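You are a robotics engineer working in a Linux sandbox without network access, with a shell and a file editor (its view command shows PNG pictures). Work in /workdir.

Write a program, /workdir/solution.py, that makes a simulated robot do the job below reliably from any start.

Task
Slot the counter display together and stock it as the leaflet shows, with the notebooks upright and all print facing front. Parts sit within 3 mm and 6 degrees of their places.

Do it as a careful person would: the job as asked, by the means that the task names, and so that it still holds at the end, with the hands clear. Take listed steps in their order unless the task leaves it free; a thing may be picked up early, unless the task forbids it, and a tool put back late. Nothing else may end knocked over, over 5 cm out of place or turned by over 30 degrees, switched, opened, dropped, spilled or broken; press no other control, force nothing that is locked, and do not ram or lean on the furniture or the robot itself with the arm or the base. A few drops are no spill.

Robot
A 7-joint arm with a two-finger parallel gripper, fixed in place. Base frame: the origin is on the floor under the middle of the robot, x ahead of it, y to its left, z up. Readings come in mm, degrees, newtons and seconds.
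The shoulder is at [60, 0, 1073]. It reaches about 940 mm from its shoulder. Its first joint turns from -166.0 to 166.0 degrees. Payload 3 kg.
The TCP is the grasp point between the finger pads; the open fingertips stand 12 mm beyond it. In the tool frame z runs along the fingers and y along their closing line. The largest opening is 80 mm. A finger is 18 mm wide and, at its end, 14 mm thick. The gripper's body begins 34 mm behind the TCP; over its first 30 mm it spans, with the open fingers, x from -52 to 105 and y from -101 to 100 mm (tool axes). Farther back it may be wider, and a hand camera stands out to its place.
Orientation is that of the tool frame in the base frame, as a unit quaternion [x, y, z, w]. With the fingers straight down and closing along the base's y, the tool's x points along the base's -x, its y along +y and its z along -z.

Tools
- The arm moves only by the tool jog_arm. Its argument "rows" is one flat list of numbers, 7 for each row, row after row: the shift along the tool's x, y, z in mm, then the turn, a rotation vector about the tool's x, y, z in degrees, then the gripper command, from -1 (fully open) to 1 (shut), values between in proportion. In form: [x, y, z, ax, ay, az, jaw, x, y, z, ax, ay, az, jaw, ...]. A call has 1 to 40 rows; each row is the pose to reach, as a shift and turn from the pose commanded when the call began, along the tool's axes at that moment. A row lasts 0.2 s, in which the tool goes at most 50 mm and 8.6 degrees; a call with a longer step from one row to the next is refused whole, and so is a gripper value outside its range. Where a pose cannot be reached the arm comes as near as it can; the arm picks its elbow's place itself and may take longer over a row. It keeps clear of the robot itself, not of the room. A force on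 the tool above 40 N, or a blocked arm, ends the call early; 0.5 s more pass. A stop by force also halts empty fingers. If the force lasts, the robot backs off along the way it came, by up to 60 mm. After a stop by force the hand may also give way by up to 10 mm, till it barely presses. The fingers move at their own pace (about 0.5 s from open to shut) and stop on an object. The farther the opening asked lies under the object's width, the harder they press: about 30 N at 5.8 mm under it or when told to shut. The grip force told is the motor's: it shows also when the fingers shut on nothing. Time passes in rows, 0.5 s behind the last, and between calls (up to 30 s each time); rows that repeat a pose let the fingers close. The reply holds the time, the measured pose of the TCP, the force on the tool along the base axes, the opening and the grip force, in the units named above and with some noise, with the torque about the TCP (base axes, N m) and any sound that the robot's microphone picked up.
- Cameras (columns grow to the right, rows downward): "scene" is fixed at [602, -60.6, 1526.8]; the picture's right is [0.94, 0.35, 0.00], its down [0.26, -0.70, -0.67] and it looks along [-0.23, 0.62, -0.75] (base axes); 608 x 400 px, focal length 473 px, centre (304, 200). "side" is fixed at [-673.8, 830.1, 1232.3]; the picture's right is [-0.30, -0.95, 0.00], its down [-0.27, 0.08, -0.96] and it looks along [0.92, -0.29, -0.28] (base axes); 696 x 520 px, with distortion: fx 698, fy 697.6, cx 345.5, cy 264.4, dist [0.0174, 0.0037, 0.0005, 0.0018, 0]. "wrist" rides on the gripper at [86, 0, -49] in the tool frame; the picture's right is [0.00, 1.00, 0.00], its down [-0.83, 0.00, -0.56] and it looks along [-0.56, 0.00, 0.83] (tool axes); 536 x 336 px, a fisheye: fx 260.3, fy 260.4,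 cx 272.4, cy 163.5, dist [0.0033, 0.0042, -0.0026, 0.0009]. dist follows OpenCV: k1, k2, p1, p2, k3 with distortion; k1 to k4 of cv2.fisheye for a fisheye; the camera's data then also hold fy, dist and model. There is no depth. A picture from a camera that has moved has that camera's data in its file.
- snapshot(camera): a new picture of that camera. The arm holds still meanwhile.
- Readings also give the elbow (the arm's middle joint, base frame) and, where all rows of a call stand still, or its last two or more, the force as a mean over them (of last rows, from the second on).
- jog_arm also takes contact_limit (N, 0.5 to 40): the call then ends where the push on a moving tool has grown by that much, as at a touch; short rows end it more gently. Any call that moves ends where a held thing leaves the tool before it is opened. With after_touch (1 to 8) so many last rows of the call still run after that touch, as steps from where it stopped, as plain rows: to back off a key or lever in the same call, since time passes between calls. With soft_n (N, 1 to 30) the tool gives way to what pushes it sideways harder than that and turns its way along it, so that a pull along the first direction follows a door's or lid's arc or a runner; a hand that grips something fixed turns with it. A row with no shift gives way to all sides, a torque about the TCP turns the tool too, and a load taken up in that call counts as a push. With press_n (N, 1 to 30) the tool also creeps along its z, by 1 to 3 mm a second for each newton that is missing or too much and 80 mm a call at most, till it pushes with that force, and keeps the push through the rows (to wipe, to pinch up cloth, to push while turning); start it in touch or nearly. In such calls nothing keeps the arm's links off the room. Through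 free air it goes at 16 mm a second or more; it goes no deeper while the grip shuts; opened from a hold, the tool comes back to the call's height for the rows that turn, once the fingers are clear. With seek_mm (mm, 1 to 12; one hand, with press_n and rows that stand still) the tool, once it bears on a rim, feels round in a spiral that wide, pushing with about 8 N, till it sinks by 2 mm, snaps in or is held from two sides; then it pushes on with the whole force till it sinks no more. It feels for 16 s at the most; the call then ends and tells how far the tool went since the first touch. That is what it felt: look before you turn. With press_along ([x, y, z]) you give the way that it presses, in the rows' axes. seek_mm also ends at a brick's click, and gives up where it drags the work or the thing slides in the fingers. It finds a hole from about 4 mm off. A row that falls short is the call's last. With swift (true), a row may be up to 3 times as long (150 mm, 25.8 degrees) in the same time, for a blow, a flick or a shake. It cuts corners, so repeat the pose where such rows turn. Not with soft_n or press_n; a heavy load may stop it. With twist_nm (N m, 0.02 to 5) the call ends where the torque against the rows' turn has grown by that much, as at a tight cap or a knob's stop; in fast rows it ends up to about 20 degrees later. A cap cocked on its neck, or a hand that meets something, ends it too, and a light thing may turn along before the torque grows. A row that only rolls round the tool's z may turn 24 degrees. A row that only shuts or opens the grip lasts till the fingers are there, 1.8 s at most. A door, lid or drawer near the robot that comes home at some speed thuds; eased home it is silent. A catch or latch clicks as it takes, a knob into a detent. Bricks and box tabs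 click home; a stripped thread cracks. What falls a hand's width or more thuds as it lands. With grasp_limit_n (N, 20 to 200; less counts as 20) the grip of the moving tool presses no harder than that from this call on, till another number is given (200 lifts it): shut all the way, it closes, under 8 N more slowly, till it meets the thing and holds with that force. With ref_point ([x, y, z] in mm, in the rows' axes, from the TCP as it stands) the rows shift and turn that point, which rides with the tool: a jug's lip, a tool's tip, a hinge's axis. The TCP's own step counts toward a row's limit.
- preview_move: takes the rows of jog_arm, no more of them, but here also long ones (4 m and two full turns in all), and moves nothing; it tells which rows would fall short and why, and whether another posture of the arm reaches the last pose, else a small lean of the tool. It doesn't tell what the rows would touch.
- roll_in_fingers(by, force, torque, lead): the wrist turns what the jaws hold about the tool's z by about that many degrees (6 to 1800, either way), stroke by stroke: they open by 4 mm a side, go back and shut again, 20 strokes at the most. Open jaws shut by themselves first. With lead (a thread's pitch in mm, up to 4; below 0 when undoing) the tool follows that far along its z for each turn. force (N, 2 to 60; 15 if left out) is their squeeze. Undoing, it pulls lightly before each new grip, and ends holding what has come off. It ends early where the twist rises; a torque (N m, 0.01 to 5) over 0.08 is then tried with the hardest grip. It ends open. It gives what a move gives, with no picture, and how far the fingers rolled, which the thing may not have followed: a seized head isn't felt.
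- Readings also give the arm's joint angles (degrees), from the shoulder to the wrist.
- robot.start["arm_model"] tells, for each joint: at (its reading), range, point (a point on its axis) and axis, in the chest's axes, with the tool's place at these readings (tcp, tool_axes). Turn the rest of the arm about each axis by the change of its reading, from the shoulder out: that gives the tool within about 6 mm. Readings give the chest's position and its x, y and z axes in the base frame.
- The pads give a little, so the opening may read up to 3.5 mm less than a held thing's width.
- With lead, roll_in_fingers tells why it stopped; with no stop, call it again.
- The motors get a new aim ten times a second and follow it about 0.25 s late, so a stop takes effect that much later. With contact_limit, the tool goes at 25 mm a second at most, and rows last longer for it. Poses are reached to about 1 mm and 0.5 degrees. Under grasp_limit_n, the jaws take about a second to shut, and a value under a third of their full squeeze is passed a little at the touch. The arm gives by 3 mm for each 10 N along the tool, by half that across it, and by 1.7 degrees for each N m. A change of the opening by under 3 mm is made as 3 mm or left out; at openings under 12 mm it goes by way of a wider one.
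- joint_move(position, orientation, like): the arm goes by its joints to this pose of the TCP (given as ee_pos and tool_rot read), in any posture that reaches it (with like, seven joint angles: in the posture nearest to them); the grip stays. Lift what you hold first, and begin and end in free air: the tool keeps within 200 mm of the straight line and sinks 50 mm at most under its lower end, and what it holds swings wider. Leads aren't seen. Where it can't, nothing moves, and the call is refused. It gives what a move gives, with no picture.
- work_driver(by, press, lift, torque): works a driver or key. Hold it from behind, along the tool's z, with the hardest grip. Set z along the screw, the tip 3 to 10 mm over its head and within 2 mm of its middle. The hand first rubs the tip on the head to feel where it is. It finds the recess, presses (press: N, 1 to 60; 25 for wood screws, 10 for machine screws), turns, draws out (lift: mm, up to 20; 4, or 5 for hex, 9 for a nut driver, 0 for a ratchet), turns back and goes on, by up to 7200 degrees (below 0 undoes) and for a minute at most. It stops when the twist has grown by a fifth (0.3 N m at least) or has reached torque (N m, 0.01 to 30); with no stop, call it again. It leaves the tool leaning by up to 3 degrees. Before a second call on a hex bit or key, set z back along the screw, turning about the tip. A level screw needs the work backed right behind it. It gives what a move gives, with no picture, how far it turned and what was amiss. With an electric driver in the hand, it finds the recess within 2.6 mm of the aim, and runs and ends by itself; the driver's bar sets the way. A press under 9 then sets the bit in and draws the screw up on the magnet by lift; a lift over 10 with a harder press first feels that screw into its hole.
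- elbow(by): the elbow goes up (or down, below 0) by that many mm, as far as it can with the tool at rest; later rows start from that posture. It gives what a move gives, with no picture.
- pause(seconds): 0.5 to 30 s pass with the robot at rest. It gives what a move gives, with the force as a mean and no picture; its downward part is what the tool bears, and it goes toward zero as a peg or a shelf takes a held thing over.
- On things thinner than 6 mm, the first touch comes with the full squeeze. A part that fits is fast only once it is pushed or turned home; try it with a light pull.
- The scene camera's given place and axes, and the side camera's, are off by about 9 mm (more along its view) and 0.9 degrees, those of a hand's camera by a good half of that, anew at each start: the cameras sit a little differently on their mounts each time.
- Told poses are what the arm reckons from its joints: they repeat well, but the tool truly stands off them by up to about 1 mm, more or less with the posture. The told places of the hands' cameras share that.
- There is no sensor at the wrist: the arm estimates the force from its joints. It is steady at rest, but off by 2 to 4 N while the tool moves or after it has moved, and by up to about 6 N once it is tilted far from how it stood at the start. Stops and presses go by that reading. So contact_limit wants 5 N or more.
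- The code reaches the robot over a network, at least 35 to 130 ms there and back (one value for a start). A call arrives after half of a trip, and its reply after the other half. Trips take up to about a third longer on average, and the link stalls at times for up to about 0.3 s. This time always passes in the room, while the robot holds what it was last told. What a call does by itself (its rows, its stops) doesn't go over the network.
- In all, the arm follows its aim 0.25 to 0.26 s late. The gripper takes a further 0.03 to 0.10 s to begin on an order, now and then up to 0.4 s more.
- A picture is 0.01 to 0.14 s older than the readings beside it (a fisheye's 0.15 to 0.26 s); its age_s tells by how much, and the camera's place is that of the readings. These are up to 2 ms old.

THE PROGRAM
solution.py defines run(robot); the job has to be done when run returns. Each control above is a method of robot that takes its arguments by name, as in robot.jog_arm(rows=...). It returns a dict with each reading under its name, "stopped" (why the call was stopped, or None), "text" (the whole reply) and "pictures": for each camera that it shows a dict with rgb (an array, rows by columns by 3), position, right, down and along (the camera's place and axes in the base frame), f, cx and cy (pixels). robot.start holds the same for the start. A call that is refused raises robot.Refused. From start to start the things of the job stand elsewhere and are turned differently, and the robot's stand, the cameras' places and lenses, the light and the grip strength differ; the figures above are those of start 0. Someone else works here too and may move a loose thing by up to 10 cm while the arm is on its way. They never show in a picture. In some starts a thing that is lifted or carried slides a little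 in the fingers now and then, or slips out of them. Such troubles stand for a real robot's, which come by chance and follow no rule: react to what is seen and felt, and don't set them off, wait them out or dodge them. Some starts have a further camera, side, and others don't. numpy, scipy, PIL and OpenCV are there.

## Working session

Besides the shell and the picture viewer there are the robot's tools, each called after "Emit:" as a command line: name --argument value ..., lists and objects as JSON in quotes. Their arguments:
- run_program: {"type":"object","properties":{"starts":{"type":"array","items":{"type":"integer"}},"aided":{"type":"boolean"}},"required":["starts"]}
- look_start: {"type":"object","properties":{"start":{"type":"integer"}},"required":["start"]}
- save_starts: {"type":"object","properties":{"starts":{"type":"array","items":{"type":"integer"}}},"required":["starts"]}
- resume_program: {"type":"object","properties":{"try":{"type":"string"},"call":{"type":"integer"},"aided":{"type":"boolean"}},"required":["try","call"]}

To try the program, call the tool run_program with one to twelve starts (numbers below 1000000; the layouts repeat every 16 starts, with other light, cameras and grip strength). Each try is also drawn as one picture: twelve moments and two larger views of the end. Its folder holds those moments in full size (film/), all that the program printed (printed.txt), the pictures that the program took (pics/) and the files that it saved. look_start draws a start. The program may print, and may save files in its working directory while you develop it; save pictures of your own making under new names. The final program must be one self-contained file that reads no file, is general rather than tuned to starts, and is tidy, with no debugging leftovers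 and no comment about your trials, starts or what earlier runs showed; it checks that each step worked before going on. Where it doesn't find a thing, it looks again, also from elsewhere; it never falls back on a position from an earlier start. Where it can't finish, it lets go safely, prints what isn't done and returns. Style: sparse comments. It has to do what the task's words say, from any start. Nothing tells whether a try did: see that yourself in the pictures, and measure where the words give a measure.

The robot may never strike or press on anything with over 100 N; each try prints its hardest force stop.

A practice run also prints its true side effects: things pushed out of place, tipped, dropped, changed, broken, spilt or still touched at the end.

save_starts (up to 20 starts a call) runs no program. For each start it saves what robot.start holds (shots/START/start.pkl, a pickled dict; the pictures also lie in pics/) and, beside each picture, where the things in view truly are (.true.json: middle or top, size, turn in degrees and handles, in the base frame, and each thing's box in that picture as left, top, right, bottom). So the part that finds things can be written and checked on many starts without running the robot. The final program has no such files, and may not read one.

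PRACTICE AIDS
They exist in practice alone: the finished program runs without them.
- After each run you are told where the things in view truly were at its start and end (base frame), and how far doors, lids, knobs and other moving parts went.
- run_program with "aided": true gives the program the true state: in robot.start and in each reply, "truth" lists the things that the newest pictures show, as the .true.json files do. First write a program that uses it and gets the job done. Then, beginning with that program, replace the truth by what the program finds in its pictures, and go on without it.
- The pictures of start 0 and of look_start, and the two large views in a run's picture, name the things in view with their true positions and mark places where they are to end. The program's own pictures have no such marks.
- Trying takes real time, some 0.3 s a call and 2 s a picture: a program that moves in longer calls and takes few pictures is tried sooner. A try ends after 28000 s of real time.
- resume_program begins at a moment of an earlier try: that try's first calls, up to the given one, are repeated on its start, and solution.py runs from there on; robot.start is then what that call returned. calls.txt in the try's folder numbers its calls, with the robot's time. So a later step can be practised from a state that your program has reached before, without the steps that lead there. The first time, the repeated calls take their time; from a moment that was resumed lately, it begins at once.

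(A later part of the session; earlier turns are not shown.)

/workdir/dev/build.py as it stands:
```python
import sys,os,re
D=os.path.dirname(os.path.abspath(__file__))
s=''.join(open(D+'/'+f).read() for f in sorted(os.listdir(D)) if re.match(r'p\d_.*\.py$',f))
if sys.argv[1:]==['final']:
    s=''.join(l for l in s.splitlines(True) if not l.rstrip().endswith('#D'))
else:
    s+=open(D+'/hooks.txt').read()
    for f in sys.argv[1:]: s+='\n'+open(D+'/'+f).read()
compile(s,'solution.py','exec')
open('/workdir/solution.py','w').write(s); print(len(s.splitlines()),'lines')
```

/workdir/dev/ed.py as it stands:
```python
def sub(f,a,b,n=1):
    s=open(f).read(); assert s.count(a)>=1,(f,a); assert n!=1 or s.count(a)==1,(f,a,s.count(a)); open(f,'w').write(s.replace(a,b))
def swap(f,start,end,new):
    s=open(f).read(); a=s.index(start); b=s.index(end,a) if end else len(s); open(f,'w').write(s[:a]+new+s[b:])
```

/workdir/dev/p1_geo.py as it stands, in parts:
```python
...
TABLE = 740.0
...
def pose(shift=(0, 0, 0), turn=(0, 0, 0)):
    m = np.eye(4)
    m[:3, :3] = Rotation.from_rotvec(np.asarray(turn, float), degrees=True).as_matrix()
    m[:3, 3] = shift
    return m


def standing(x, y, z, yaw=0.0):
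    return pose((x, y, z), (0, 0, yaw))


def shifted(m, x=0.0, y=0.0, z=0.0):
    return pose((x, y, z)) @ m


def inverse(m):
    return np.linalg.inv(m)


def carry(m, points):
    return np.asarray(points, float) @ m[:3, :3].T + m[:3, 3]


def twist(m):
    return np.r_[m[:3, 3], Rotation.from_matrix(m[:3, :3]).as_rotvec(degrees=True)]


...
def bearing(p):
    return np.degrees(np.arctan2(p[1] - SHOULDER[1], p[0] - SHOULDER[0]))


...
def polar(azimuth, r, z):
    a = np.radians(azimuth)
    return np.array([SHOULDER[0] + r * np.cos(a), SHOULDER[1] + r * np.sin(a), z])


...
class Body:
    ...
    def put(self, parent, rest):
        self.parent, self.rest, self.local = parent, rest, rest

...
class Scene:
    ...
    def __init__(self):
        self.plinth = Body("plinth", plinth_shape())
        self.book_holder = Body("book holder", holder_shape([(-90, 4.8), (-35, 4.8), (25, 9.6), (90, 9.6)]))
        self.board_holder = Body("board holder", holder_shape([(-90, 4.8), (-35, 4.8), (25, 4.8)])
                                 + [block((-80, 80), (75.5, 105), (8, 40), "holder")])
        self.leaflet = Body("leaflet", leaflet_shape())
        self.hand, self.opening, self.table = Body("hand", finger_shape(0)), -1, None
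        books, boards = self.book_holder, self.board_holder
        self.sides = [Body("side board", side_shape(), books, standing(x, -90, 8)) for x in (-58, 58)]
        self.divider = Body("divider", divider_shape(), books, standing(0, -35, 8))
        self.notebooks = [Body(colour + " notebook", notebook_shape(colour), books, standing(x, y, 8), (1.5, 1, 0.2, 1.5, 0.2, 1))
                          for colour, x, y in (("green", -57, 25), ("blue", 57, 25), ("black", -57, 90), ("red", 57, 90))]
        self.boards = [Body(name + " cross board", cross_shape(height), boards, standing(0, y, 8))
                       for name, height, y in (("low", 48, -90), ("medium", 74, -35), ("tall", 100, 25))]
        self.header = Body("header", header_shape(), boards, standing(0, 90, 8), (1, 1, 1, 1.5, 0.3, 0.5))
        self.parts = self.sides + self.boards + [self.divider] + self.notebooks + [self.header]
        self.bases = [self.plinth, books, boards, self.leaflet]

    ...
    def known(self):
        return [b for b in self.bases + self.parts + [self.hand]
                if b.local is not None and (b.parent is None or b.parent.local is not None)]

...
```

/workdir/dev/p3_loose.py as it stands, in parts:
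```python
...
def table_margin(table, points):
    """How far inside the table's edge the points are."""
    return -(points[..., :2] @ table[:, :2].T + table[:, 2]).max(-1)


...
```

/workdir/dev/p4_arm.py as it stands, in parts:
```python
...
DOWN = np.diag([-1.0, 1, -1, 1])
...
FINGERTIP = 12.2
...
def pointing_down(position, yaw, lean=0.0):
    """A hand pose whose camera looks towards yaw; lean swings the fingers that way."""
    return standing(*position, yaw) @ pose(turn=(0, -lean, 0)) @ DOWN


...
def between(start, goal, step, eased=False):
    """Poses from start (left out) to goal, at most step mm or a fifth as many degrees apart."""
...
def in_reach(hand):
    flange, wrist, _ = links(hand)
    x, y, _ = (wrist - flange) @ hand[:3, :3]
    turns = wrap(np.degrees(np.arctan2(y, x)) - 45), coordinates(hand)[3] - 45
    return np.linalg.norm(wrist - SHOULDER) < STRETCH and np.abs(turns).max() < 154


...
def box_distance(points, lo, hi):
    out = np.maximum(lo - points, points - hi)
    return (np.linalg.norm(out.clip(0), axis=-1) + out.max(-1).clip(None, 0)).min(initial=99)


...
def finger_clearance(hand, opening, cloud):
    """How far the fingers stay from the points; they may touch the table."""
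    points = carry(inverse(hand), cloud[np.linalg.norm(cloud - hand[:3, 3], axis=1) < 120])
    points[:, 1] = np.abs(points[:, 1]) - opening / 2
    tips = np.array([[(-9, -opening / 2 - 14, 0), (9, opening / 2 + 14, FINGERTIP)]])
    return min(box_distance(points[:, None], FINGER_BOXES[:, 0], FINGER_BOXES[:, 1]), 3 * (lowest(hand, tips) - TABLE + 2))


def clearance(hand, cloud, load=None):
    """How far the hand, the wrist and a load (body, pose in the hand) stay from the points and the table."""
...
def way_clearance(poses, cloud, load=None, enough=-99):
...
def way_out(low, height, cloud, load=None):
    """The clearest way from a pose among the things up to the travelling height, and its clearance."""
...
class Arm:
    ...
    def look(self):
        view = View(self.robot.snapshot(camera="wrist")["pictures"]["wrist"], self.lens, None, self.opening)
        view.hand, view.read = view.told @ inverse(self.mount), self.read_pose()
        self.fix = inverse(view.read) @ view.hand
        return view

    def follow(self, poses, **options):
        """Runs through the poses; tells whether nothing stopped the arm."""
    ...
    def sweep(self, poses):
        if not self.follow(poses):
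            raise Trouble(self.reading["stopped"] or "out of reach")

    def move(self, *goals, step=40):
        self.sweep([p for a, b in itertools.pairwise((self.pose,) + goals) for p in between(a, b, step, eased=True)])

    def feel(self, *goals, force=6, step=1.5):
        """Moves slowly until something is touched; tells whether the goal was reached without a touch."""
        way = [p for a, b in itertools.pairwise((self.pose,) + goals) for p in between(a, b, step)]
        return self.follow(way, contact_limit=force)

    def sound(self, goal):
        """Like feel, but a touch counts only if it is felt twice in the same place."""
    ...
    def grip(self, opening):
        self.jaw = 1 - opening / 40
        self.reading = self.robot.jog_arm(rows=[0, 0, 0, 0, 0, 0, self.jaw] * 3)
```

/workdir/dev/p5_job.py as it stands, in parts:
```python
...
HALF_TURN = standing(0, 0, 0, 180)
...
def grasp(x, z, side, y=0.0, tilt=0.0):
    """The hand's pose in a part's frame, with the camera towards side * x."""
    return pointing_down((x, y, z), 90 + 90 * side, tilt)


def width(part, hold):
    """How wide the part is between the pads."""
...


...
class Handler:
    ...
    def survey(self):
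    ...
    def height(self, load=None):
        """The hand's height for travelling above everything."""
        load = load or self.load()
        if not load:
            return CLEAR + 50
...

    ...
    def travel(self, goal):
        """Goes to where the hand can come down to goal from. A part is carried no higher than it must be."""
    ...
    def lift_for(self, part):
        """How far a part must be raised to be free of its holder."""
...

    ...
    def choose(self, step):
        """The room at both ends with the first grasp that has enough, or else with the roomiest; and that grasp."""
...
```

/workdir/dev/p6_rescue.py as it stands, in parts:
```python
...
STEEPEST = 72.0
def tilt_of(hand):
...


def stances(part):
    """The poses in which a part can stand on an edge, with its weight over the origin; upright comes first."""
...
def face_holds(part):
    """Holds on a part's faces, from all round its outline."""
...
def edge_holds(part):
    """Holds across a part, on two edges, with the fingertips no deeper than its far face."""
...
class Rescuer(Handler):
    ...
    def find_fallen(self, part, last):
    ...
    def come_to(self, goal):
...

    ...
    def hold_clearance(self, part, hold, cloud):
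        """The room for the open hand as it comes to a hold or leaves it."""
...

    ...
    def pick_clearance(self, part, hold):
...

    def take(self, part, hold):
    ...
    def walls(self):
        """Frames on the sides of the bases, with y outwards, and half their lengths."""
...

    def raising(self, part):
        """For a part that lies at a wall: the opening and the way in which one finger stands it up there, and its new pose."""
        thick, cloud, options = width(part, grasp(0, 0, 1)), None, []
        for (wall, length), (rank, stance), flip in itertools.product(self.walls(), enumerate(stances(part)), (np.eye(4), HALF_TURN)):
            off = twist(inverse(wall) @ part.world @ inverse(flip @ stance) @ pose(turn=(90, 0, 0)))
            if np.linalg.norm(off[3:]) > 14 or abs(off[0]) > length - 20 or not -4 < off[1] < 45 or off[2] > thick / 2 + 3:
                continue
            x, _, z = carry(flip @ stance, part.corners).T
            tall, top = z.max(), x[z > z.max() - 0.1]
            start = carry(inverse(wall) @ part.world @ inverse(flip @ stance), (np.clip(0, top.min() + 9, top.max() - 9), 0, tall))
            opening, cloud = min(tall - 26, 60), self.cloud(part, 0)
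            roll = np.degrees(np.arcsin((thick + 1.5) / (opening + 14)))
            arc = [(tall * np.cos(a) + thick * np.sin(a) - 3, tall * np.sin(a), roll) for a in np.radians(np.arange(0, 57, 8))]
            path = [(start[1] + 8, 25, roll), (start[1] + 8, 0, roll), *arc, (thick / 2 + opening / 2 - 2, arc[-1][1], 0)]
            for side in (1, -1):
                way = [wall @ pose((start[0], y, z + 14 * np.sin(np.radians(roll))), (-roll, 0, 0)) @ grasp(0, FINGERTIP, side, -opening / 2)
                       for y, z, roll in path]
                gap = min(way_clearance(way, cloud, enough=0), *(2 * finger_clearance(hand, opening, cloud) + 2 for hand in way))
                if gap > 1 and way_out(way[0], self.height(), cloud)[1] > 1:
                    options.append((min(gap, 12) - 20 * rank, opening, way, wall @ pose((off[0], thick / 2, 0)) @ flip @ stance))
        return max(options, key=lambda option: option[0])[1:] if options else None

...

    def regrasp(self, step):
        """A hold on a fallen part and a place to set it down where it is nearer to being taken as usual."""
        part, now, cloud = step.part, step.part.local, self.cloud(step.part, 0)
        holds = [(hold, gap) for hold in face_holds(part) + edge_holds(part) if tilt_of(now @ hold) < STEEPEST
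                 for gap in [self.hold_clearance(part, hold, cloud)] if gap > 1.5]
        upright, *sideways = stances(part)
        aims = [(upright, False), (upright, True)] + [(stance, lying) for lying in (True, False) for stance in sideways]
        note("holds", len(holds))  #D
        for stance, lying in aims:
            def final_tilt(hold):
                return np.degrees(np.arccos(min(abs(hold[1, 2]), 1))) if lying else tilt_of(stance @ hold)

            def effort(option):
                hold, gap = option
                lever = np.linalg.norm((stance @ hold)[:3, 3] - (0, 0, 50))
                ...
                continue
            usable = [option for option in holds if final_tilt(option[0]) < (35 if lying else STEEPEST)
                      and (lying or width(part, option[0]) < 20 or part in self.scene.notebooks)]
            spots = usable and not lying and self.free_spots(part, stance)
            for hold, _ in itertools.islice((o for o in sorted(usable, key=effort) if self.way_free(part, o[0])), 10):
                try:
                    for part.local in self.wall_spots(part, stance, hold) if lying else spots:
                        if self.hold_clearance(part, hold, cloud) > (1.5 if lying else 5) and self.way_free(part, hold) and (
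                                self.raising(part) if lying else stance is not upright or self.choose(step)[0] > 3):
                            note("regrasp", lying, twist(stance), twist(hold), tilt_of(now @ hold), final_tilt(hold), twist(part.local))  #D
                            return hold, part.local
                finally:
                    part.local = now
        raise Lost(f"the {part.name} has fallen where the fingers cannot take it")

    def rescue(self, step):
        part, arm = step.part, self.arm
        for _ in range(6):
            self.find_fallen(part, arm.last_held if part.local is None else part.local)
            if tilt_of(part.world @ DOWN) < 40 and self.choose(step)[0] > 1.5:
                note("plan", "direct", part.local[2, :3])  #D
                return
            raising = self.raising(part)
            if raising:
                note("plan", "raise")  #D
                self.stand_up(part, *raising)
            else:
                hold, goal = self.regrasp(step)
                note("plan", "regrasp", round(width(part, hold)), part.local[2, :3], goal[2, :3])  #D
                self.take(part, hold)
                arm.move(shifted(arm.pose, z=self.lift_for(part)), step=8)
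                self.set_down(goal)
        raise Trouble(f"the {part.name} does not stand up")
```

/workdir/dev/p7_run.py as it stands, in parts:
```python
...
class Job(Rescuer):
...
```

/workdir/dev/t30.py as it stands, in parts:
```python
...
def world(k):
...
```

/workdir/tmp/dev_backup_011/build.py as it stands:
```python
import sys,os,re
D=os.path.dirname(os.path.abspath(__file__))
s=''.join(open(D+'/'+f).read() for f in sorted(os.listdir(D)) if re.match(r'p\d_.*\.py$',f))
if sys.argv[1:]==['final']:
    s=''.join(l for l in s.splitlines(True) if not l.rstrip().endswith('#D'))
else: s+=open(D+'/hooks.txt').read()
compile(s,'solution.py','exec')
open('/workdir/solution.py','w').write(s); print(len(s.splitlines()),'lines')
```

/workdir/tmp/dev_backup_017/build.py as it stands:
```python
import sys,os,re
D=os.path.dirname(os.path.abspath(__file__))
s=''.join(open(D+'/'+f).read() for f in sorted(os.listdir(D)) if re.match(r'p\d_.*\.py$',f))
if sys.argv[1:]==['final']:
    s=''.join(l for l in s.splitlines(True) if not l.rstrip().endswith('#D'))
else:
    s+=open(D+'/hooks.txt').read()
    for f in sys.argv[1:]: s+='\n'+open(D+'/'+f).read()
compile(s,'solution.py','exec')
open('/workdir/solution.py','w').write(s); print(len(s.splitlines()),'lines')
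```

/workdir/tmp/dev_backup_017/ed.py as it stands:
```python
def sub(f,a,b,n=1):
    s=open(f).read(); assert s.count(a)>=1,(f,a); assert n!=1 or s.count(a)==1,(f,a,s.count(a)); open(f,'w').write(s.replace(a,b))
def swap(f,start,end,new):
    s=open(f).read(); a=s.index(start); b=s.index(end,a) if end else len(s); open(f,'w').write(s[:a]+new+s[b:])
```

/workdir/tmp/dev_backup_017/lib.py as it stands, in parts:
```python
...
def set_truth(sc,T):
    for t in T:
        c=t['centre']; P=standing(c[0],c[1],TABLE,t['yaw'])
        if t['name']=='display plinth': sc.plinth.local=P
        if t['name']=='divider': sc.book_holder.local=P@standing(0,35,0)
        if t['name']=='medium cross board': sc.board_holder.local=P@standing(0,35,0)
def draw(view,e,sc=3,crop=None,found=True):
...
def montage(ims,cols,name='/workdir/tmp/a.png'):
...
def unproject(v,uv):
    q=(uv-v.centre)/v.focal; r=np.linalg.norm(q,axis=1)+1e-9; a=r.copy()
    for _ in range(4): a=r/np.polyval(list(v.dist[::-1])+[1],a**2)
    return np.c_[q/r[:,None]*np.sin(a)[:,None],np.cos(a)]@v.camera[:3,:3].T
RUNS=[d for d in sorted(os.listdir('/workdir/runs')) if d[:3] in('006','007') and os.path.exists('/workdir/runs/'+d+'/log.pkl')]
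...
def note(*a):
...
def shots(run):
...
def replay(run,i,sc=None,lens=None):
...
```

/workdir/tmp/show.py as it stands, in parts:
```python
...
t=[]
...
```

```bash
cd /workdir/dev; cat show.py | head -20; python - <<'EOF'
from lib import *
ims=[]
for run,ids in (('018_start6',(20,23,27,28,29,31)),):
    for i in ids:
        sc,v=replay(run,i); im=draw(v,None,1); cv2.putText(im,str(i),(5,20),0,.7,(0,255,255),2); ims.append(im)
montage(ims,3)
for i in (22,27,28,29,30):
    s=shots('018_start6')[i]; T=s['truth']; T=T['things'] if isinstance(T,dict) else T
    print(i,[(t['name'],t['centre'],t['yaw'],t.get('tilt')) for t in T if t['name'] in('display plinth','side board')])
EOF
```

```text
# show.py RUN i[,i..] [raw] : pictures with the model's edges
from lib import *
import lib; lib.DEBUG=False
run=sys.argv[1]; ims=[]; ii=[int(i) for i in sys.argv[2].split(',')]; k=3 if len(ii)==1 else 2 if len(ii)<5 else 1
for i in ii:
    sc,v=replay(run,i)
    if 'fit' in sys.argv:
        b=min([b for b in sc.bases[:3] if b.local is not None],key=lambda b:np.linalg.norm(b.world[:2,3]-v.hand[:2,3])); refine(sc,[v],{b:FLAT})
    e=None if 'raw' in sys.argv else Edges(sc,v,[b for b in sc.known() if b is not sc.hand],3)
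    im=draw(v,e,k); cv2.putText(im,str(i),(5,20),0,.7,(0,255,255),2); ims.append(im)
montage(ims,1 if len(ii)==1 else 2 if len(ii)<5 else 3)
22 [('display plinth', [421.0, 532.0, 766.0], -97.0, 0), ('side board', [299.0, 543.0, 742.0], 83.0, 90), ('side board', [617.0, 270.0, 807.0], -40.0, 0)]
27 [('display plinth', [421.0, 532.0, 766.0], -97.0, 0), ('side board', [299.0, 543.0, 742.0], 83.0, 90), ('side board', [617.0, 270.0, 807.0], -40.0, 0)]
28 [('display plinth', [424.0, 532.0, 766.0], -97.0, 0), ('side board', [309.0, 542.0, 742.0], 82.0, 90), ('side board', [617.0, 270.0, 807.0], -40.0, 0)]
29 [('display plinth', [424.0, 532.0, 766.0], -97.0, 0), ('side board', [309.0, 542.0, 742.0], 82.0, 90), ('side board', [617.0, 270.0, 807.0], -40.0, 0)]
30 [('display plinth', [424.0, 532.0, 766.0], -97.0, 0), ('side board', [309.0, 542.0, 742.0], 82.0, 90), ('side board', [617.0, 270.0, 807.0], -40.0, 0)]
```

View /workdir/tmp/a.png

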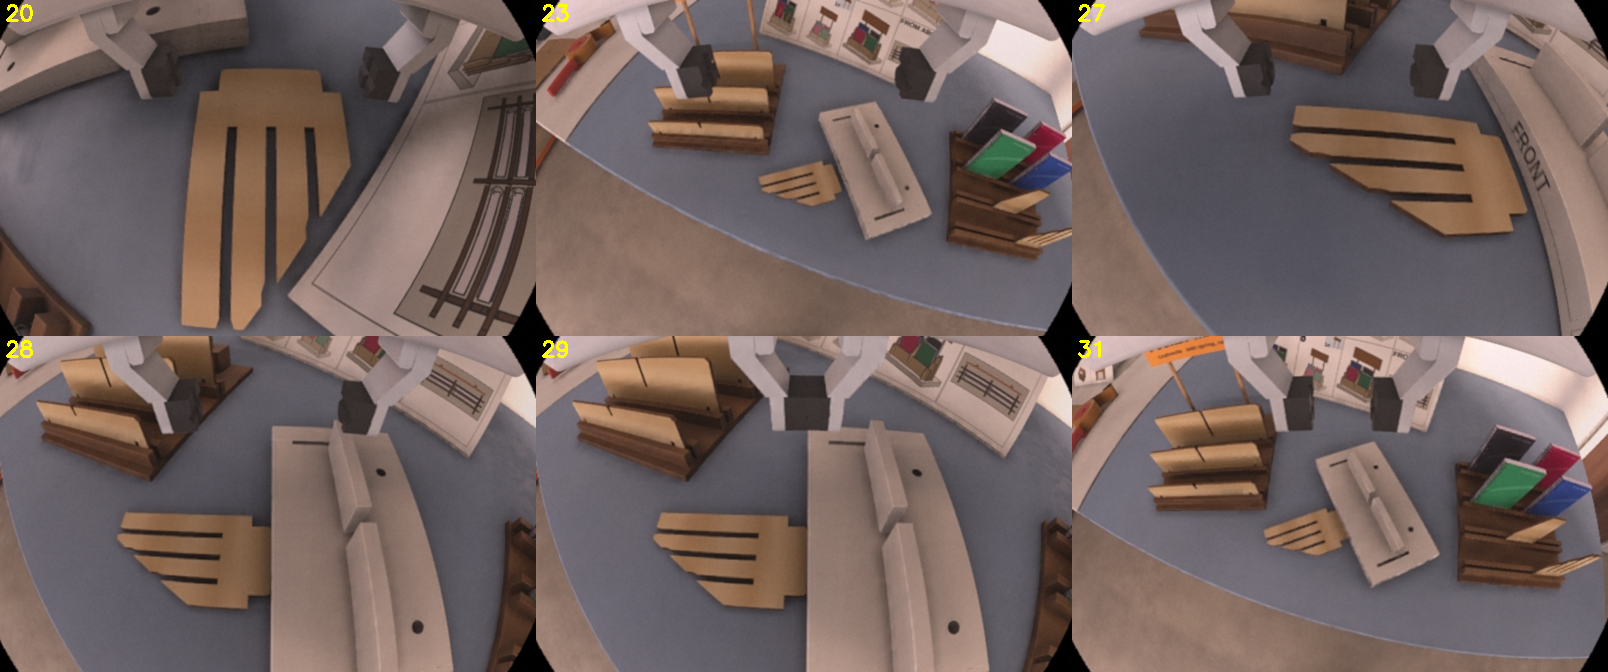

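```bash
cd /workdir/dev; cat x3.txt | head -60; grep -A14 "X drop" /workdir/runs/018_start15/notes.txt | grep -v "^track\|^look" | cut -c1-140; grep -E "^loose|^holds|^choose" /workdir/runs/018_start15/notes.txt | tail -3;  grep -B6 "not seated" /workdir/runs/018_start3/notes.txt | cut -c1-200
```

```text
def x_truth(self, part):
    T = self.robot.snapshot(camera="wrist")["truth"]
    T = T['things'] if isinstance(T, dict) else T
    name = "display notebook" if "notebook" in part.name else part.name
    c = carry(part.world, part.corners.mean(0))
    m = sorted((t for t in T if t['name'] == name), key=lambda t: np.linalg.norm(t['centre'] - c))
    return (m[0]['centre'], m[0]['tilt'], m[0]['yaw']) if m else None


def x_run(self):
    self.survey()
    arm, sc = self.arm, self.scene
    k = int(abs(sc.plinth.local[0, 3]) * 100)
    part = sc.boards[0] if WHICH(sc) == 0 else sc.notebooks[1] if WHICH(sc) == 1 else sc.sides[1]
    step = {s.part: s for s in self.steps}[part]
    note("=====", part.name, arm.reading["t"])
    # reach at the table's edge
    front = sc.table[np.argmax(sc.table[:, :2] @ SHOULDER[:2] + sc.table[:, 2])]
    n, d = front[:2], front[:2] @ SHOULDER[:2] + front[2]
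    foot = SHOULDER[:2] - d * n
    note("end edge", d, bearing(foot))
    arm.sweep(crossing(arm.pose, pointing_down(polar(bearing(foot), 450, 1060), bearing(foot) + 90)))
    for along in (-400, -250, -100, 0, 100, 250, 400):
        res = []
        for swing, side in itertools.product((-35, 0, 35), (1, -1)):
            p = foot + along * np.array([n[1], -n[0]]) + 15 * n
            g = standing(*p, TABLE + 2, bearing(foot) + swing) @ pose(turn=(0, -90, 0)) @ pointing_down((0, 0, 0), 90 * side)
            way = between(arm.pose, shifted(g, z=150), 100) + [g]
            rows = [np.r_[twist(inverse(arm.pose) @ q), -1] for q in way]
            try:
                r = self.robot.preview_move(rows=np.ravel(rows).tolist())
                res.append(r["text"][:230].replace("\n", " "))
            except self.robot.Refused as e:
                res.append("REF " + str(e)[:60])
        for r in res: note("preview", along, r)
    H = part.corners[:, 2].max()
    cloud = self.cloud(part)
    allp = np.vstack([carry(b.world, b.skin) for b in sc.known() if b is not part and b is not sc.hand])
    best = (-99, None)
    hold = self.choose(step)[1]
    for az, r, yaw in itertools.product(np.arange(-45, 46, 3) + bearing(foot), range(450, 680, 25), range(0, 360, 20)):
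        m = standing(*polar(az, r, TABLE), yaw)
        lo, hi = np.array([part.corners[:, 0].min(), -45, -99]), np.array([part.corners[:, 0].max(), H + 20, 400])
        g = min(box_distance(carry(inverse(m), allp[::3]), lo, hi), table_margin(sc.table, carry(m, list(itertools.product((lo[0], hi[0]), (lo[1], hi[1]), [0])))).min())
        if g > best[0]:
            g = min(g, clearance(m @ grasp(0, 12, 1, H - 25), cloud), clearance(m @ pose(turn=(-15, 0, 0)) @ hold, cloud))
            if g > best[0] and in_reach(m @ grasp(0, 12, 1, H - 25)) and in_reach(m @ hold): best = (g, m)
    note("end spot", best[0], twist(best[1]))
    m = best[1]
    self.take(part, hold)
    arm.move(shifted(arm.pose, z=self.lift_for(part)), step=8)
    goal = m @ pose((0, 0, 1), (-15, 0, 0)) @ inverse(part.local)
    self.travel(shifted(goal, z=40))
    arm.move(shifted(goal, z=40), step=25)
    arm.feel(goal, step=3)
    last = arm.pose @ part.local
    arm.held = None
    arm.grip(60)
    arm.move(shifted(arm.pose, z=60), step=10)
    part.put(None, None)
X drop low cross board [94.40 705.30 905.50] shot 19
trouble the low cross board has slipped out of the fingers
===== low cross board 171.30
TRUTH 19 header off [1.80 -2.30 0.00] tilt 1
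elbow [84.10 43.20 7.70 60.70 -6.20 68.30 -173.10] t: 194.7
ee_pos: [77.9, 784.4, 1044.6]
tool_rot: [0.739, 0.67, 0.051, -0.049]
wr
fit 0.65 0.35 0 1.36 [0.00 0.03 1.00]
fit 0.49 0.34 0 178.86 [-0.00 -0.02 -1.00]
loose 0.83 0.65 [0.00 0.00 1.00] [73.31 725.78 770.99]
choose low cross board 1.49 1
holds 1
insert [0.94 -0.36] [1.08 -0.52 0.26] [-0.02 0.01 0.21] [0.80 -0.70 0.80]
look 23 call 109 t 251.10 [629.34 525.46 859.86]
TRUTH 23 side board off [0.20 0.50 0.00] tilt 0
track plinth [0.41 0.12 0.02] 0.70 956 [0.70 0.83 0.84 0.43]
track plinth [0.41 0.12 0.02] 0.70 956 [0.70 0.83 0.84 0.43]
seated [0.23 -0.12 0.36 0.81 -0.44 -0.19] 0.43
trouble not seated
```

```bash
cd /workdir/dev; cp -r . /workdir/tmp/dev_backup_018; python - <<'EOF'
from ed import *
swap('p6_rescue.py',"    def raising(self, part):","    def regrasp(self, step):",'''    def raising(self, step):
        """For a part that lies at a wall: the opening and the way in which the fingertips tip it up there, and its new pose."""
        part, options = step.part, []
        thick, cloud, now = width(part, grasp(0, 0, 1)), self.cloud(part, 0), part.local
        for (wall, length), (rank, stance), flip in itertools.product(self.walls(), enumerate(stances(part)), (np.eye(4), HALF_TURN)):
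            lying = inverse(wall) @ now @ inverse(flip @ stance)
            off = twist(lying @ pose(turn=(90, 0, 0)))
            if np.linalg.norm(off[3:]) > 14 or abs(off[0]) > length - 20 or not -4 < off[1] < 45 or off[2] > thick / 2 + 3:
                continue
            x, _, z = carry(flip @ stance, part.corners).T
            tall, top = z.max(), x[z > z.max() - 0.1]
            opening = np.clip(np.ptp(top) - 38, 0, 40)
            x, y, _ = carry(lying, (np.clip(0, top.min() + opening / 2, top.max() - opening / 2), 0, tall))
            a = np.radians(np.arange(0, 94, 3))
            give = 3 + 0.11 * tall * a.clip(0, 0.8)  # the base yields steadily, which keeps the fingertips pressed on
            reach = tall - np.interp(a, (0.6, 1.05), (0, 2.5))
            arc = zip(reach * np.cos(a) + thick / 2 * np.sin(a) - give, reach * np.sin(a) + thick / 2 * np.cos(a))
            path = [(y + 10, 25), (y + 10, thick / 2), *arc]
            part.local = wall @ pose((off[0], thick / 2, 0)) @ flip @ stance
            goal, useful = part.local, self.can_take(step) if rank == 0 else self.holds(part)
            part.local = now
            for side in (1, -1) if useful else ():
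                way = [wall @ pointing_down((x, y + 9, z + FINGERTIP), 90 * side) for y, z in path]
                gap = min(way_clearance(way[1::4], cloud, enough=0), *(2 * finger_clearance(hand, opening, cloud) + 2 for hand in way))
                if gap > 1 and way_out(way[0], self.height(), cloud)[1] > 1:
                    options.append((min(gap, 12) - 20 * rank, opening, way, shifted(goal, *-give[-1] * wall[:3, 1])))
        return max(options, key=lambda option: option[0])[1:] if options else None

    def stand_up(self, part, opening, way, goal):
        arm, thick = self.arm, width(part, grasp(0, 0, 1))
        arm.grip(opening)
        self.come_to(way[0])
        arm.look()
        arm.move(way[0], step=10)
        arm.sound(shifted(way[1], z=-thick / 2 - 5))
        error = arm.pose[2, 3] - TABLE - FINGERTIP
        note("raise", error, opening)  #D
        way = [shifted(hand, z=error) for hand in way[1:]]
        arm.move(shifted(way[0], z=2))
        arm.move(way[0])
        arm.sweep([hand for a, b in itertools.pairwise(way) for hand in between(a, b, 4)])
        note("raised", arm.reading["wrist_force"])  #D
        arm.look()  #D
        part.put(None, goal)
        arm.move(shifted(arm.pose, z=6), step=1.5)
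        arm.move(shifted(arm.pose, z=25), step=10)

    def can_take(self, step):
        return tilt_of(step.part.world @ DOWN) < 40 and any(self.pick_clearance(step.part, hold) > 1 for hold in step.grasps)

    def holds(self, part):
        """The holds on a fallen part that have room, with that room."""
        cloud = self.cloud(part, 0)
        return [(hold, gap) for hold in face_holds(part) + edge_holds(part) if tilt_of(part.world @ hold) < STEEPEST
                for gap in [self.hold_clearance(part, hold, cloud)] if gap > 1.5]

''')
sub('p6_rescue.py',"""        holds = [(hold, gap) for hold in face_holds(part) + edge_holds(part) if tilt_of(now @ hold) < STEEPEST
                 for gap in [self.hold_clearance(part, hold, cloud)] if gap > 1.5]
        upright, *sideways = stances(part)
""","""        holds, (upright, *sideways) = self.holds(part), stances(part)
""")
sub('p6_rescue.py',"self.raising(part) if lying","self.raising(step) if lying")
sub('p6_rescue.py',"raising = self.raising(part)","raising = self.raising(step)")
EOF
sed -n 60,100p x3.txt
```

```text
    part.put(None, None)
    for alpha, slope, lift in ((0, 1, 14), (8, 1, 14), (8, 0.4, 10), (14, 1, 14), (8, 3, 20)):
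        if part.local is not None: last = part.local
        part.put(None, None)
        views = self.look_round(last[:3, 3])
        note("end found", find_loose(sc, views, part, last), part.local[2, :3], x_truth(self, part))
        if abs(part.local[2, 1]) < 0.95: break
        # push on the top edge towards the foot, or the other way in turn
        end = 1 if alpha != 8 or slope == 0.4 else -1
        edge = carry(part.world, (12 if "side" in part.name else 20, 0, H if end > 0 else 0))
        d = unit(-end * part.world[:3, 2] * (1, 1, 0))
        yaw = np.degrees(np.arctan2(d[1], d[0]))
        w = 70
        options = []
        for side in (1, -1):
            R = standing(0, 0, 0, yaw) @ pose(turn=(0, -alpha, 0)) @ pointing_down((0, 0, 0), 90 * side)
            s = -np.sign(R[:3, 1] @ d)
            ref = carry(R, (0, s * w / 2, 9.45))
            h = shifted(R, *(np.r_[edge[:2], TABLE + 8] - 5 * d - ref))
            options.append((clearance(h, self.cloud(part)) if in_reach(h) else -99, side, h, s))
        gap, _, h, s = max(options, key=lambda o: o[0])
        note("end scoop", alpha, slope, gap)
        if gap < 0: continue
        arm.grip(w)
        self.travel(h)
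        arm.move(shifted(h, z=10), step=25)
        arm.sound(shifted(h, z=-14))
        note("end touch", carry(arm.pose, (0, s * w / 2, 9.45))[2] - TABLE, arm.reading["wrist_force"])
        arm.move(shifted(arm.pose, z=1.5), step=2)
        p0 = arm.pose
        note("end low", carry(arm.pose, (0, s * w / 2, 9.45))[2] - TABLE, arm.reading["wrist_force"])
        p1 = shifted(p0, *(8 * d))
        arm.follow(between(p0, p1, 3) + between(p1, shifted(p1, *(lift / slope * d + (0, 0, lift))), 3))
        note("end RESULT", alpha, slope, x_truth(self, part))
        arm.look()
        arm.move(shifted(arm.pose, *(-15 * d)), shifted(arm.pose, *(-15 * d + (0, 0, 40))), step=10)


def WHICH(sc):
    x, y = sc.board_holder.local[:2, 3]
    return int(np.argmin([np.hypot(x - a, y - b) for a, b in ((170, 688), (128, 635), (133, 792))]))
```

```bash
cd /workdir/dev; cat > x5.txt <<'EOF'
def x_truth(self, part):
    T = self.robot.snapshot(camera="wrist")["truth"]
    T = T['things'] if isinstance(T, dict) else T
    name = "display notebook" if "notebook" in part.name else part.name
    c = carry(part.world, part.corners.mean(0))
    m = sorted((t for t in T if t['name'] == name), key=lambda t: np.linalg.norm(t['centre'] - c))
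    return (m[0]['centre'], m[0]['tilt'], m[0]['yaw']) if m else None


def x_run(self):
    self.survey()
    arm, sc = self.arm, self.scene
    x, y = sc.board_holder.local[:2, 3]
    k = int(np.argmin([np.hypot(x - a, y - b) for a, b in ((170, 688), (128, 635), (133, 792), (228, 766), (192, 699))]))
    part = [sc.boards[0], sc.boards[1], sc.sides[1], sc.sides[0], sc.boards[1]][k]
    step = {s.part: s for s in self.steps}[part]
    note("=====", part.name, arm.reading["t"])
    H = part.corners[:, 2].max()
    cloud = self.cloud(part)
    allp = np.vstack([carry(b.world, b.skin) for b in sc.known() if b is not part and b is not sc.hand])
    best = (-99, None)
    hold = self.choose(step)[1]
    for az, r, yaw in itertools.product(np.arange(-45, 46, 3) + bearing(sc.plinth.local[:3, 3]), range(450, 680, 25), range(0, 360, 20)):
        m = standing(*polar(az, r, TABLE), yaw)
        lo, hi = np.array([part.corners[:, 0].min(), -20, -99]), np.array([part.corners[:, 0].max(), H + 20, 400])
        g = min(box_distance(carry(inverse(m), allp[::3]), lo, hi), table_margin(sc.table, carry(m, list(itertools.product((lo[0], hi[0]), (lo[1], hi[1]), [0])))).min())
        if g > best[0]:
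            g = min(g, clearance(m @ grasp(0, 12, 1, H - 25), cloud), clearance(m @ pose(turn=(-15, 0, 0)) @ hold, cloud))
            if g > best[0] and in_reach(m @ grasp(0, 12, 1, H - 25)) and in_reach(m @ hold): best = (g, m)
    m = best[1]
    self.take(part, hold)
    arm.move(shifted(arm.pose, z=self.lift_for(part)), step=8)
    goal = m @ pose((0, 0, 1), (-15, 0, 0)) @ inverse(part.local)
    self.travel(shifted(goal, z=40))
    arm.move(shifted(goal, z=40), step=25)
    arm.feel(goal, step=3)
    last = arm.pose @ part.local
    arm.held = None
    arm.grip(60)
    arm.move(shifted(arm.pose, z=60), step=10)
    self.find_fallen(part, last)
    note("end found", part.local[2, :3], x_truth(self, part))
    if abs(part.local[2, 1]) > 0.99:
        long = 0 if np.ptp(part.corners[:, 0]) > 150 else 2
        d = part.world[:3, long]
        opening = 80 if long == 0 else 50
        c = carry(part.world, part.middle)
        hands = [pointing_down((*c[:2], TABLE + 4 + FINGERTIP), np.degrees(np.arctan2(d[1], d[0])) + a) for a in (90, -90)]
        h = max(hands, key=lambda h: clearance(h, self.cloud(part)) if in_reach(h) else -99)
        arm.grip(opening)
        self.come_to(shifted(h, z=20))
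        arm.sound(shifted(h, z=-6))
        for shift, turn, n in (((15, 0, 0), 0, 6), ((0, 15, 0), 0, 6), ((-15, -15, 0), 0, 3), ((0, 0, 0), 15, 6), ((0, 0, 0), -15, 10)):
            before, p = x_truth(self, part), arm.pose
            ok = arm.follow(between(p, p @ pose(shift, (0, 0, turn)), 5), press_n=n)
            after = x_truth(self, part)
            note("end drag", shift, turn, n, ok, (arm.pose - p)[:3, 3], "part", np.subtract(after[0], before[0]), after[2] - before[2], arm.reading["wrist_force"])
        arm.move(shifted(arm.pose, z=30), step=8)
    try:
        self.rescue(step)
        note("end rescued", x_truth(self, part))
    except (Trouble, Lost) as t:
        note("trouble", str(t))


Job.run = x_run
EOF
sed -i 's/for _ in range(6):\n            self.find_fallen/XX/' p6_rescue.py; python - <<'EOF'
from ed import *
sub('p6_rescue.py',"        for _ in range(6):\n            self.find_fallen","        for _ in range(4):\n            self.find_fallen")
sub('p6_rescue.py',"if tilt_of(part.world @ DOWN) < 40 and self.choose(step)[0] > 1.5:","if self.can_take(step):")
EOF
python build.py x5.txt
```

```text
2116 lines
```

Emit:
run_program --starts '[5,9,15,6]' --aided true

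```text
start 5: the program ran to its end; ended at 419 s after 204 calls; force stops 2, the hardest at 50 N; side effects: none; picture: runs/019_start5/film.png
truly, at the start (base frame, mm): display plinth middle [433.0, 454.0, 766.0], turned -129.0 degrees; side board middle [475.0, 165.0, 807.0], turned -45.0 degrees; side board middle [557.0, 84.0, 807.0], turned -45.0 degrees; low cross board middle [155.0, 600.0, 772.0], turned -9.0 degrees; medium cross board middle [164.0, 655.0, 785.0], turned -9.0 degrees; tall cross board middle [173.0, 714.0, 798.0], turned -9.0 degrees; divider middle [555.0, 163.0, 800.0], turned -45.0 degrees; display notebook middle [683.0, 212.0, 811.0], turned -45.0 degrees; display notebook middle [557.0, 246.0, 811.0], turned -45.0 degrees; display notebook middle [637.0, 166.0, 811.0], turned -45.0 degrees; display notebook middle [602.0, 292.0, 811.0], turned -45.0 degrees; header sign middle [183.0, 775.0, 870.0], turned -9.0 degrees; board holder middle [169.0, 689.0, 760.0], turned -9.0 degrees
truly, at the end (base frame, mm): display plinth middle [438.0, 459.0, 766.0], turned -129.0 degrees; side board middle [475.0, 165.0, 807.0], turned -45.0 degrees; side board middle [557.0, 84.0, 807.0], turned -45.0 degrees; low cross board middle [372.0, 337.0, 742.0], turned 141.0 degrees; medium cross board middle [164.0, 655.0, 785.0], turned -9.0 degrees; tall cross board middle [173.0, 714.0, 798.0], turned -9.0 degrees; divider middle [555.0, 163.0, 800.0], turned -45.0 degrees; display notebook middle [683.0, 212.0, 811.0], turned -45.0 degrees; display notebook middle [557.0, 246.0, 811.0], turned -45.0 degrees; display notebook middle [637.0, 166.0, 811.0], turned -45.0 degrees; display notebook middle [602.0, 292.0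, 811.0], turned -45.0 degrees; header sign middle [183.0, 775.0, 870.0], turned -9.0 degrees; book holder middle [579.0, 188.0, 752.0], turned -45.0 degrees; board holder middle [169.0, 689.0, 760.0], turned -9.0 degrees; leaflet middle [598.0, 735.0, 873.0], turned -47.0 degrees
low cross board plan regrasp 48 [-0.00 -1.00 -0.00] [0.00 -1.00 -0.00]
low cross board plan raise
low cross board plan raise
low cross board plan raise
low cross board trouble the low cross board does not stand up
low cross board end 204 calls 42 pictures 419.10 s; real 344.83 cpu 51.67

start 9: the program ran to its end; ended at 423 s after 197 calls; force stops 0; side effects: none; picture: runs/019_start9/film.png
truly, at the start (base frame, mm): display plinth middle [332.0, 398.0, 766.0], turned -148.0 degrees; side board middle [483.0, 264.0, 807.0], turned -75.0 degrees; side board middle [512.0, 152.0, 807.0], turned -75.0 degrees; low cross board middle [55.0, 584.0, 772.0], turned -55.0 degrees; medium cross board middle [100.0, 615.0, 785.0], turned -55.0 degrees; tall cross board middle [149.0, 649.0, 798.0], turned -55.0 degrees; divider middle [551.0, 222.0, 800.0], turned -75.0 degrees; display notebook middle [686.0, 198.0, 811.0], turned -75.0 degrees; display notebook middle [594.0, 292.0, 811.0], turned -75.0 degrees; display notebook middle [623.0, 182.0, 811.0], turned -75.0 degrees; display notebook middle [657.0, 309.0, 811.0], turned -75.0 degrees; header sign middle [200.0, 684.0, 870.0], turned -55.0 degrees; board holder middle [129.0, 635.0, 760.0], turned -55.0 degrees
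truly, at the end (base frame, mm): display plinth middle [330.0, 400.0, 766.0], turned -149.0 degrees; side board middle [483.0, 264.0, 807.0], turned -75.0 degrees; side board middle [512.0, 152.0, 807.0], turned -75.0 degrees; low cross board middle [55.0, 584.0, 772.0], turned -55.0 degrees; medium cross board middle [312.0, 282.0, 742.0], turned -149.0 degrees; tall cross board middle [150.0, 649.0, 798.0], turned -55.0 degrees; divider middle [551.0, 222.0, 800.0], turned -75.0 degrees; display notebook middle [686.0, 198.0, 811.0], turned -75.0 degrees; display notebook middle [594.0, 292.0, 811.0], turned -75.0 degrees; display notebook middle [623.0, 182.0, 811.0], turned -75.0 degrees; display notebook middle [657.0, 309.0, 811.0], turned -75.0 degrees; header sign middle [200.0, 684.0, 870.0], turned -55.0 degrees; book holder middle [585.0, 231.0, 752.0], turned -75.0 degrees; board holder middle [129.0, 635.0, 760.0], turned -55.0 degrees
medium cross board plan raise
medium cross board plan regrasp 74 [0.00 -1.00 0.00] [-0.00 -1.00 0.00]
medium cross board plan raise
medium cross board plan raise
medium cross board trouble the medium cross board does not stand up
medium cross board end 197 calls 42 pictures 423.40 s; real 351.64 cpu 53.13

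start 15: the program ran to its end; ended at 188 s after 95 calls; force stops 0; side effects: none; picture: runs/019_start15/film.png
truly, at the start (base frame, mm): display plinth middle [347.0, 524.0, 766.0], turned -139.0 degrees; side board middle [395.0, 344.0, 807.0], turned -57.0 degrees; side board middle [459.0, 247.0, 807.0], turned -57.0 degrees; low cross board middle [73.0, 724.0, 772.0], turned -42.0 degrees; medium cross board middle [110.0, 765.0, 785.0], turned -42.0 degrees; tall cross board middle [150.0, 810.0, 798.0], turned -42.0 degrees; divider middle [473.0, 326.0, 800.0], turned -57.0 degrees; display notebook middle [609.0, 347.0, 811.0], turned -57.0 degrees; display notebook middle [492.0, 406.0, 811.0], turned -57.0 degrees; display notebook middle [554.0, 311.0, 811.0], turned -57.0 degrees; display notebook middle [546.0, 442.0, 811.0], turned -57.0 degrees; header sign middle [191.0, 855.0, 870.0], turned -42.0 degrees; book holder middle [502.0, 345.0, 752.0], turned -57.0 degrees
truly, at the end (base frame, mm): display plinth middle [347.0, 524.0, 766.0], turned -139.0 degrees; side board middle [395.0, 344.0, 807.0], turned -57.0 degrees; side board middle [290.0, 385.0, 754.0], turned 141.0 degrees; low cross board middle [73.0, 724.0, 772.0], turned -42.0 degrees; medium cross board middle [110.0, 765.0, 785.0], turned -42.0 degrees; tall cross board middle [150.0, 810.0, 798.0], turned -42.0 degrees; divider middle [473.0, 326.0, 800.0], turned -57.0 degrees; display notebook middle [609.0, 347.0, 811.0], turned -57.0 degrees; display notebook middle [492.0, 406.0, 811.0], turned -57.0 degrees; display notebook middle [554.0, 311.0, 811.0], turned -57.0 degrees; display notebook middle [546.0, 442.0, 811.0], turned -57.0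 degrees; header sign middle [191.0, 855.0, 870.0], turned -42.0 degrees; book holder middle [502.0, 345.0, 752.0], turned -57.0 degrees; board holder middle [134.0, 791.0, 760.0], turned -42.0 degrees
side board plan regrasp 68 [0.00 -1.00 -0.00] [0.00 -1.00 -0.00]
side board trouble the side board has slipped out of the fingers
side board end 95 calls 20 pictures 188.00 s; real 201.83 cpu 28.39

start 6: the program crashed; ended at 31 s after 18 calls; force stops 0; side effects: none; picture: runs/019_start6/film.png
truly, at the start (base frame, mm): display plinth middle [435.0, 553.0, 766.0], turned -97.0 degrees; side board middle [528.0, 344.0, 807.0], turned -40.0 degrees; side board middle [617.0, 270.0, 807.0], turned -40.0 degrees; low cross board middle [184.0, 687.0, 772.0], turned -29.0 degrees; medium cross board middle [211.0, 735.0, 785.0], turned -29.0 degrees; tall cross board middle [240.0, 788.0, 798.0], turned -29.0 degrees; divider middle [607.0, 349.0, 800.0], turned -40.0 degrees; display notebook middle [731.0, 409.0, 811.0], turned -40.0 degrees; display notebook middle [602.0, 432.0, 811.0], turned -40.0 degrees; display notebook middle [690.0, 359.0, 811.0], turned -40.0 degrees; display notebook middle [644.0, 482.0, 811.0], turned -40.0 degrees; header sign middle [269.0, 842.0, 870.0], turned -29.0 degrees
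truly, at the end (base frame, mm): display plinth middle [435.0, 553.0, 766.0], turned -97.0 degrees; side board middle [528.0, 344.0, 807.0], turned -40.0 degrees; side board middle [617.0, 270.0, 807.0], turned -40.0 degrees; low cross board middle [184.0, 687.0, 772.0], turned -29.0 degrees; medium cross board middle [211.0, 735.0, 785.0], turned -29.0 degrees; tall cross board middle [240.0, 788.0, 798.0], turned -29.0 degrees; divider middle [607.0, 349.0, 800.0], turned -40.0 degrees; display notebook middle [731.0, 409.0, 811.0], turned -40.0 degrees; display notebook middle [602.0, 432.0, 811.0], turned -40.0 degrees; display notebook middle [690.0, 359.0, 811.0], turned -40.0 degrees; display notebook middle [644.0, 482.0, 811.0], turned -40.0 degrees; header sign middle [269.0, 842.0, 870.0], turned -29.0 degrees; book holder middle [630.0, 376.0, 752.0], turned -40.0 degrees; leaflet middle [568.0, 847.0, 873.0], turned -54.0 degrees; board holder middle [228.0, 766.0, 760.0], turned -29.0 degrees
side board end 18 calls 7 pictures 30.80 s; real 44.39 cpu 12.04
Traceback (most recent call last):
  File "solution.py", line 2045, in run
    job.run()
    ~~~~~~~^^
  File "solution.py", line 2078, in x_run
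    g = min(g, clearance(m @ grasp(0, 12, 1, H - 25), cloud), clearance(m @ pose(turn=(-15, 0, 0)) @ hold, cloud))
                                                                        ~~~~~~~~~~~~~~~~~~~~~~~~~~~^~~~~~
ValueError: matmul: Input operand 1 does not have enough dimensions (has 0, gufunc core with signature (n?,k),(k,m?)->(n?,m?) requires 1)
```

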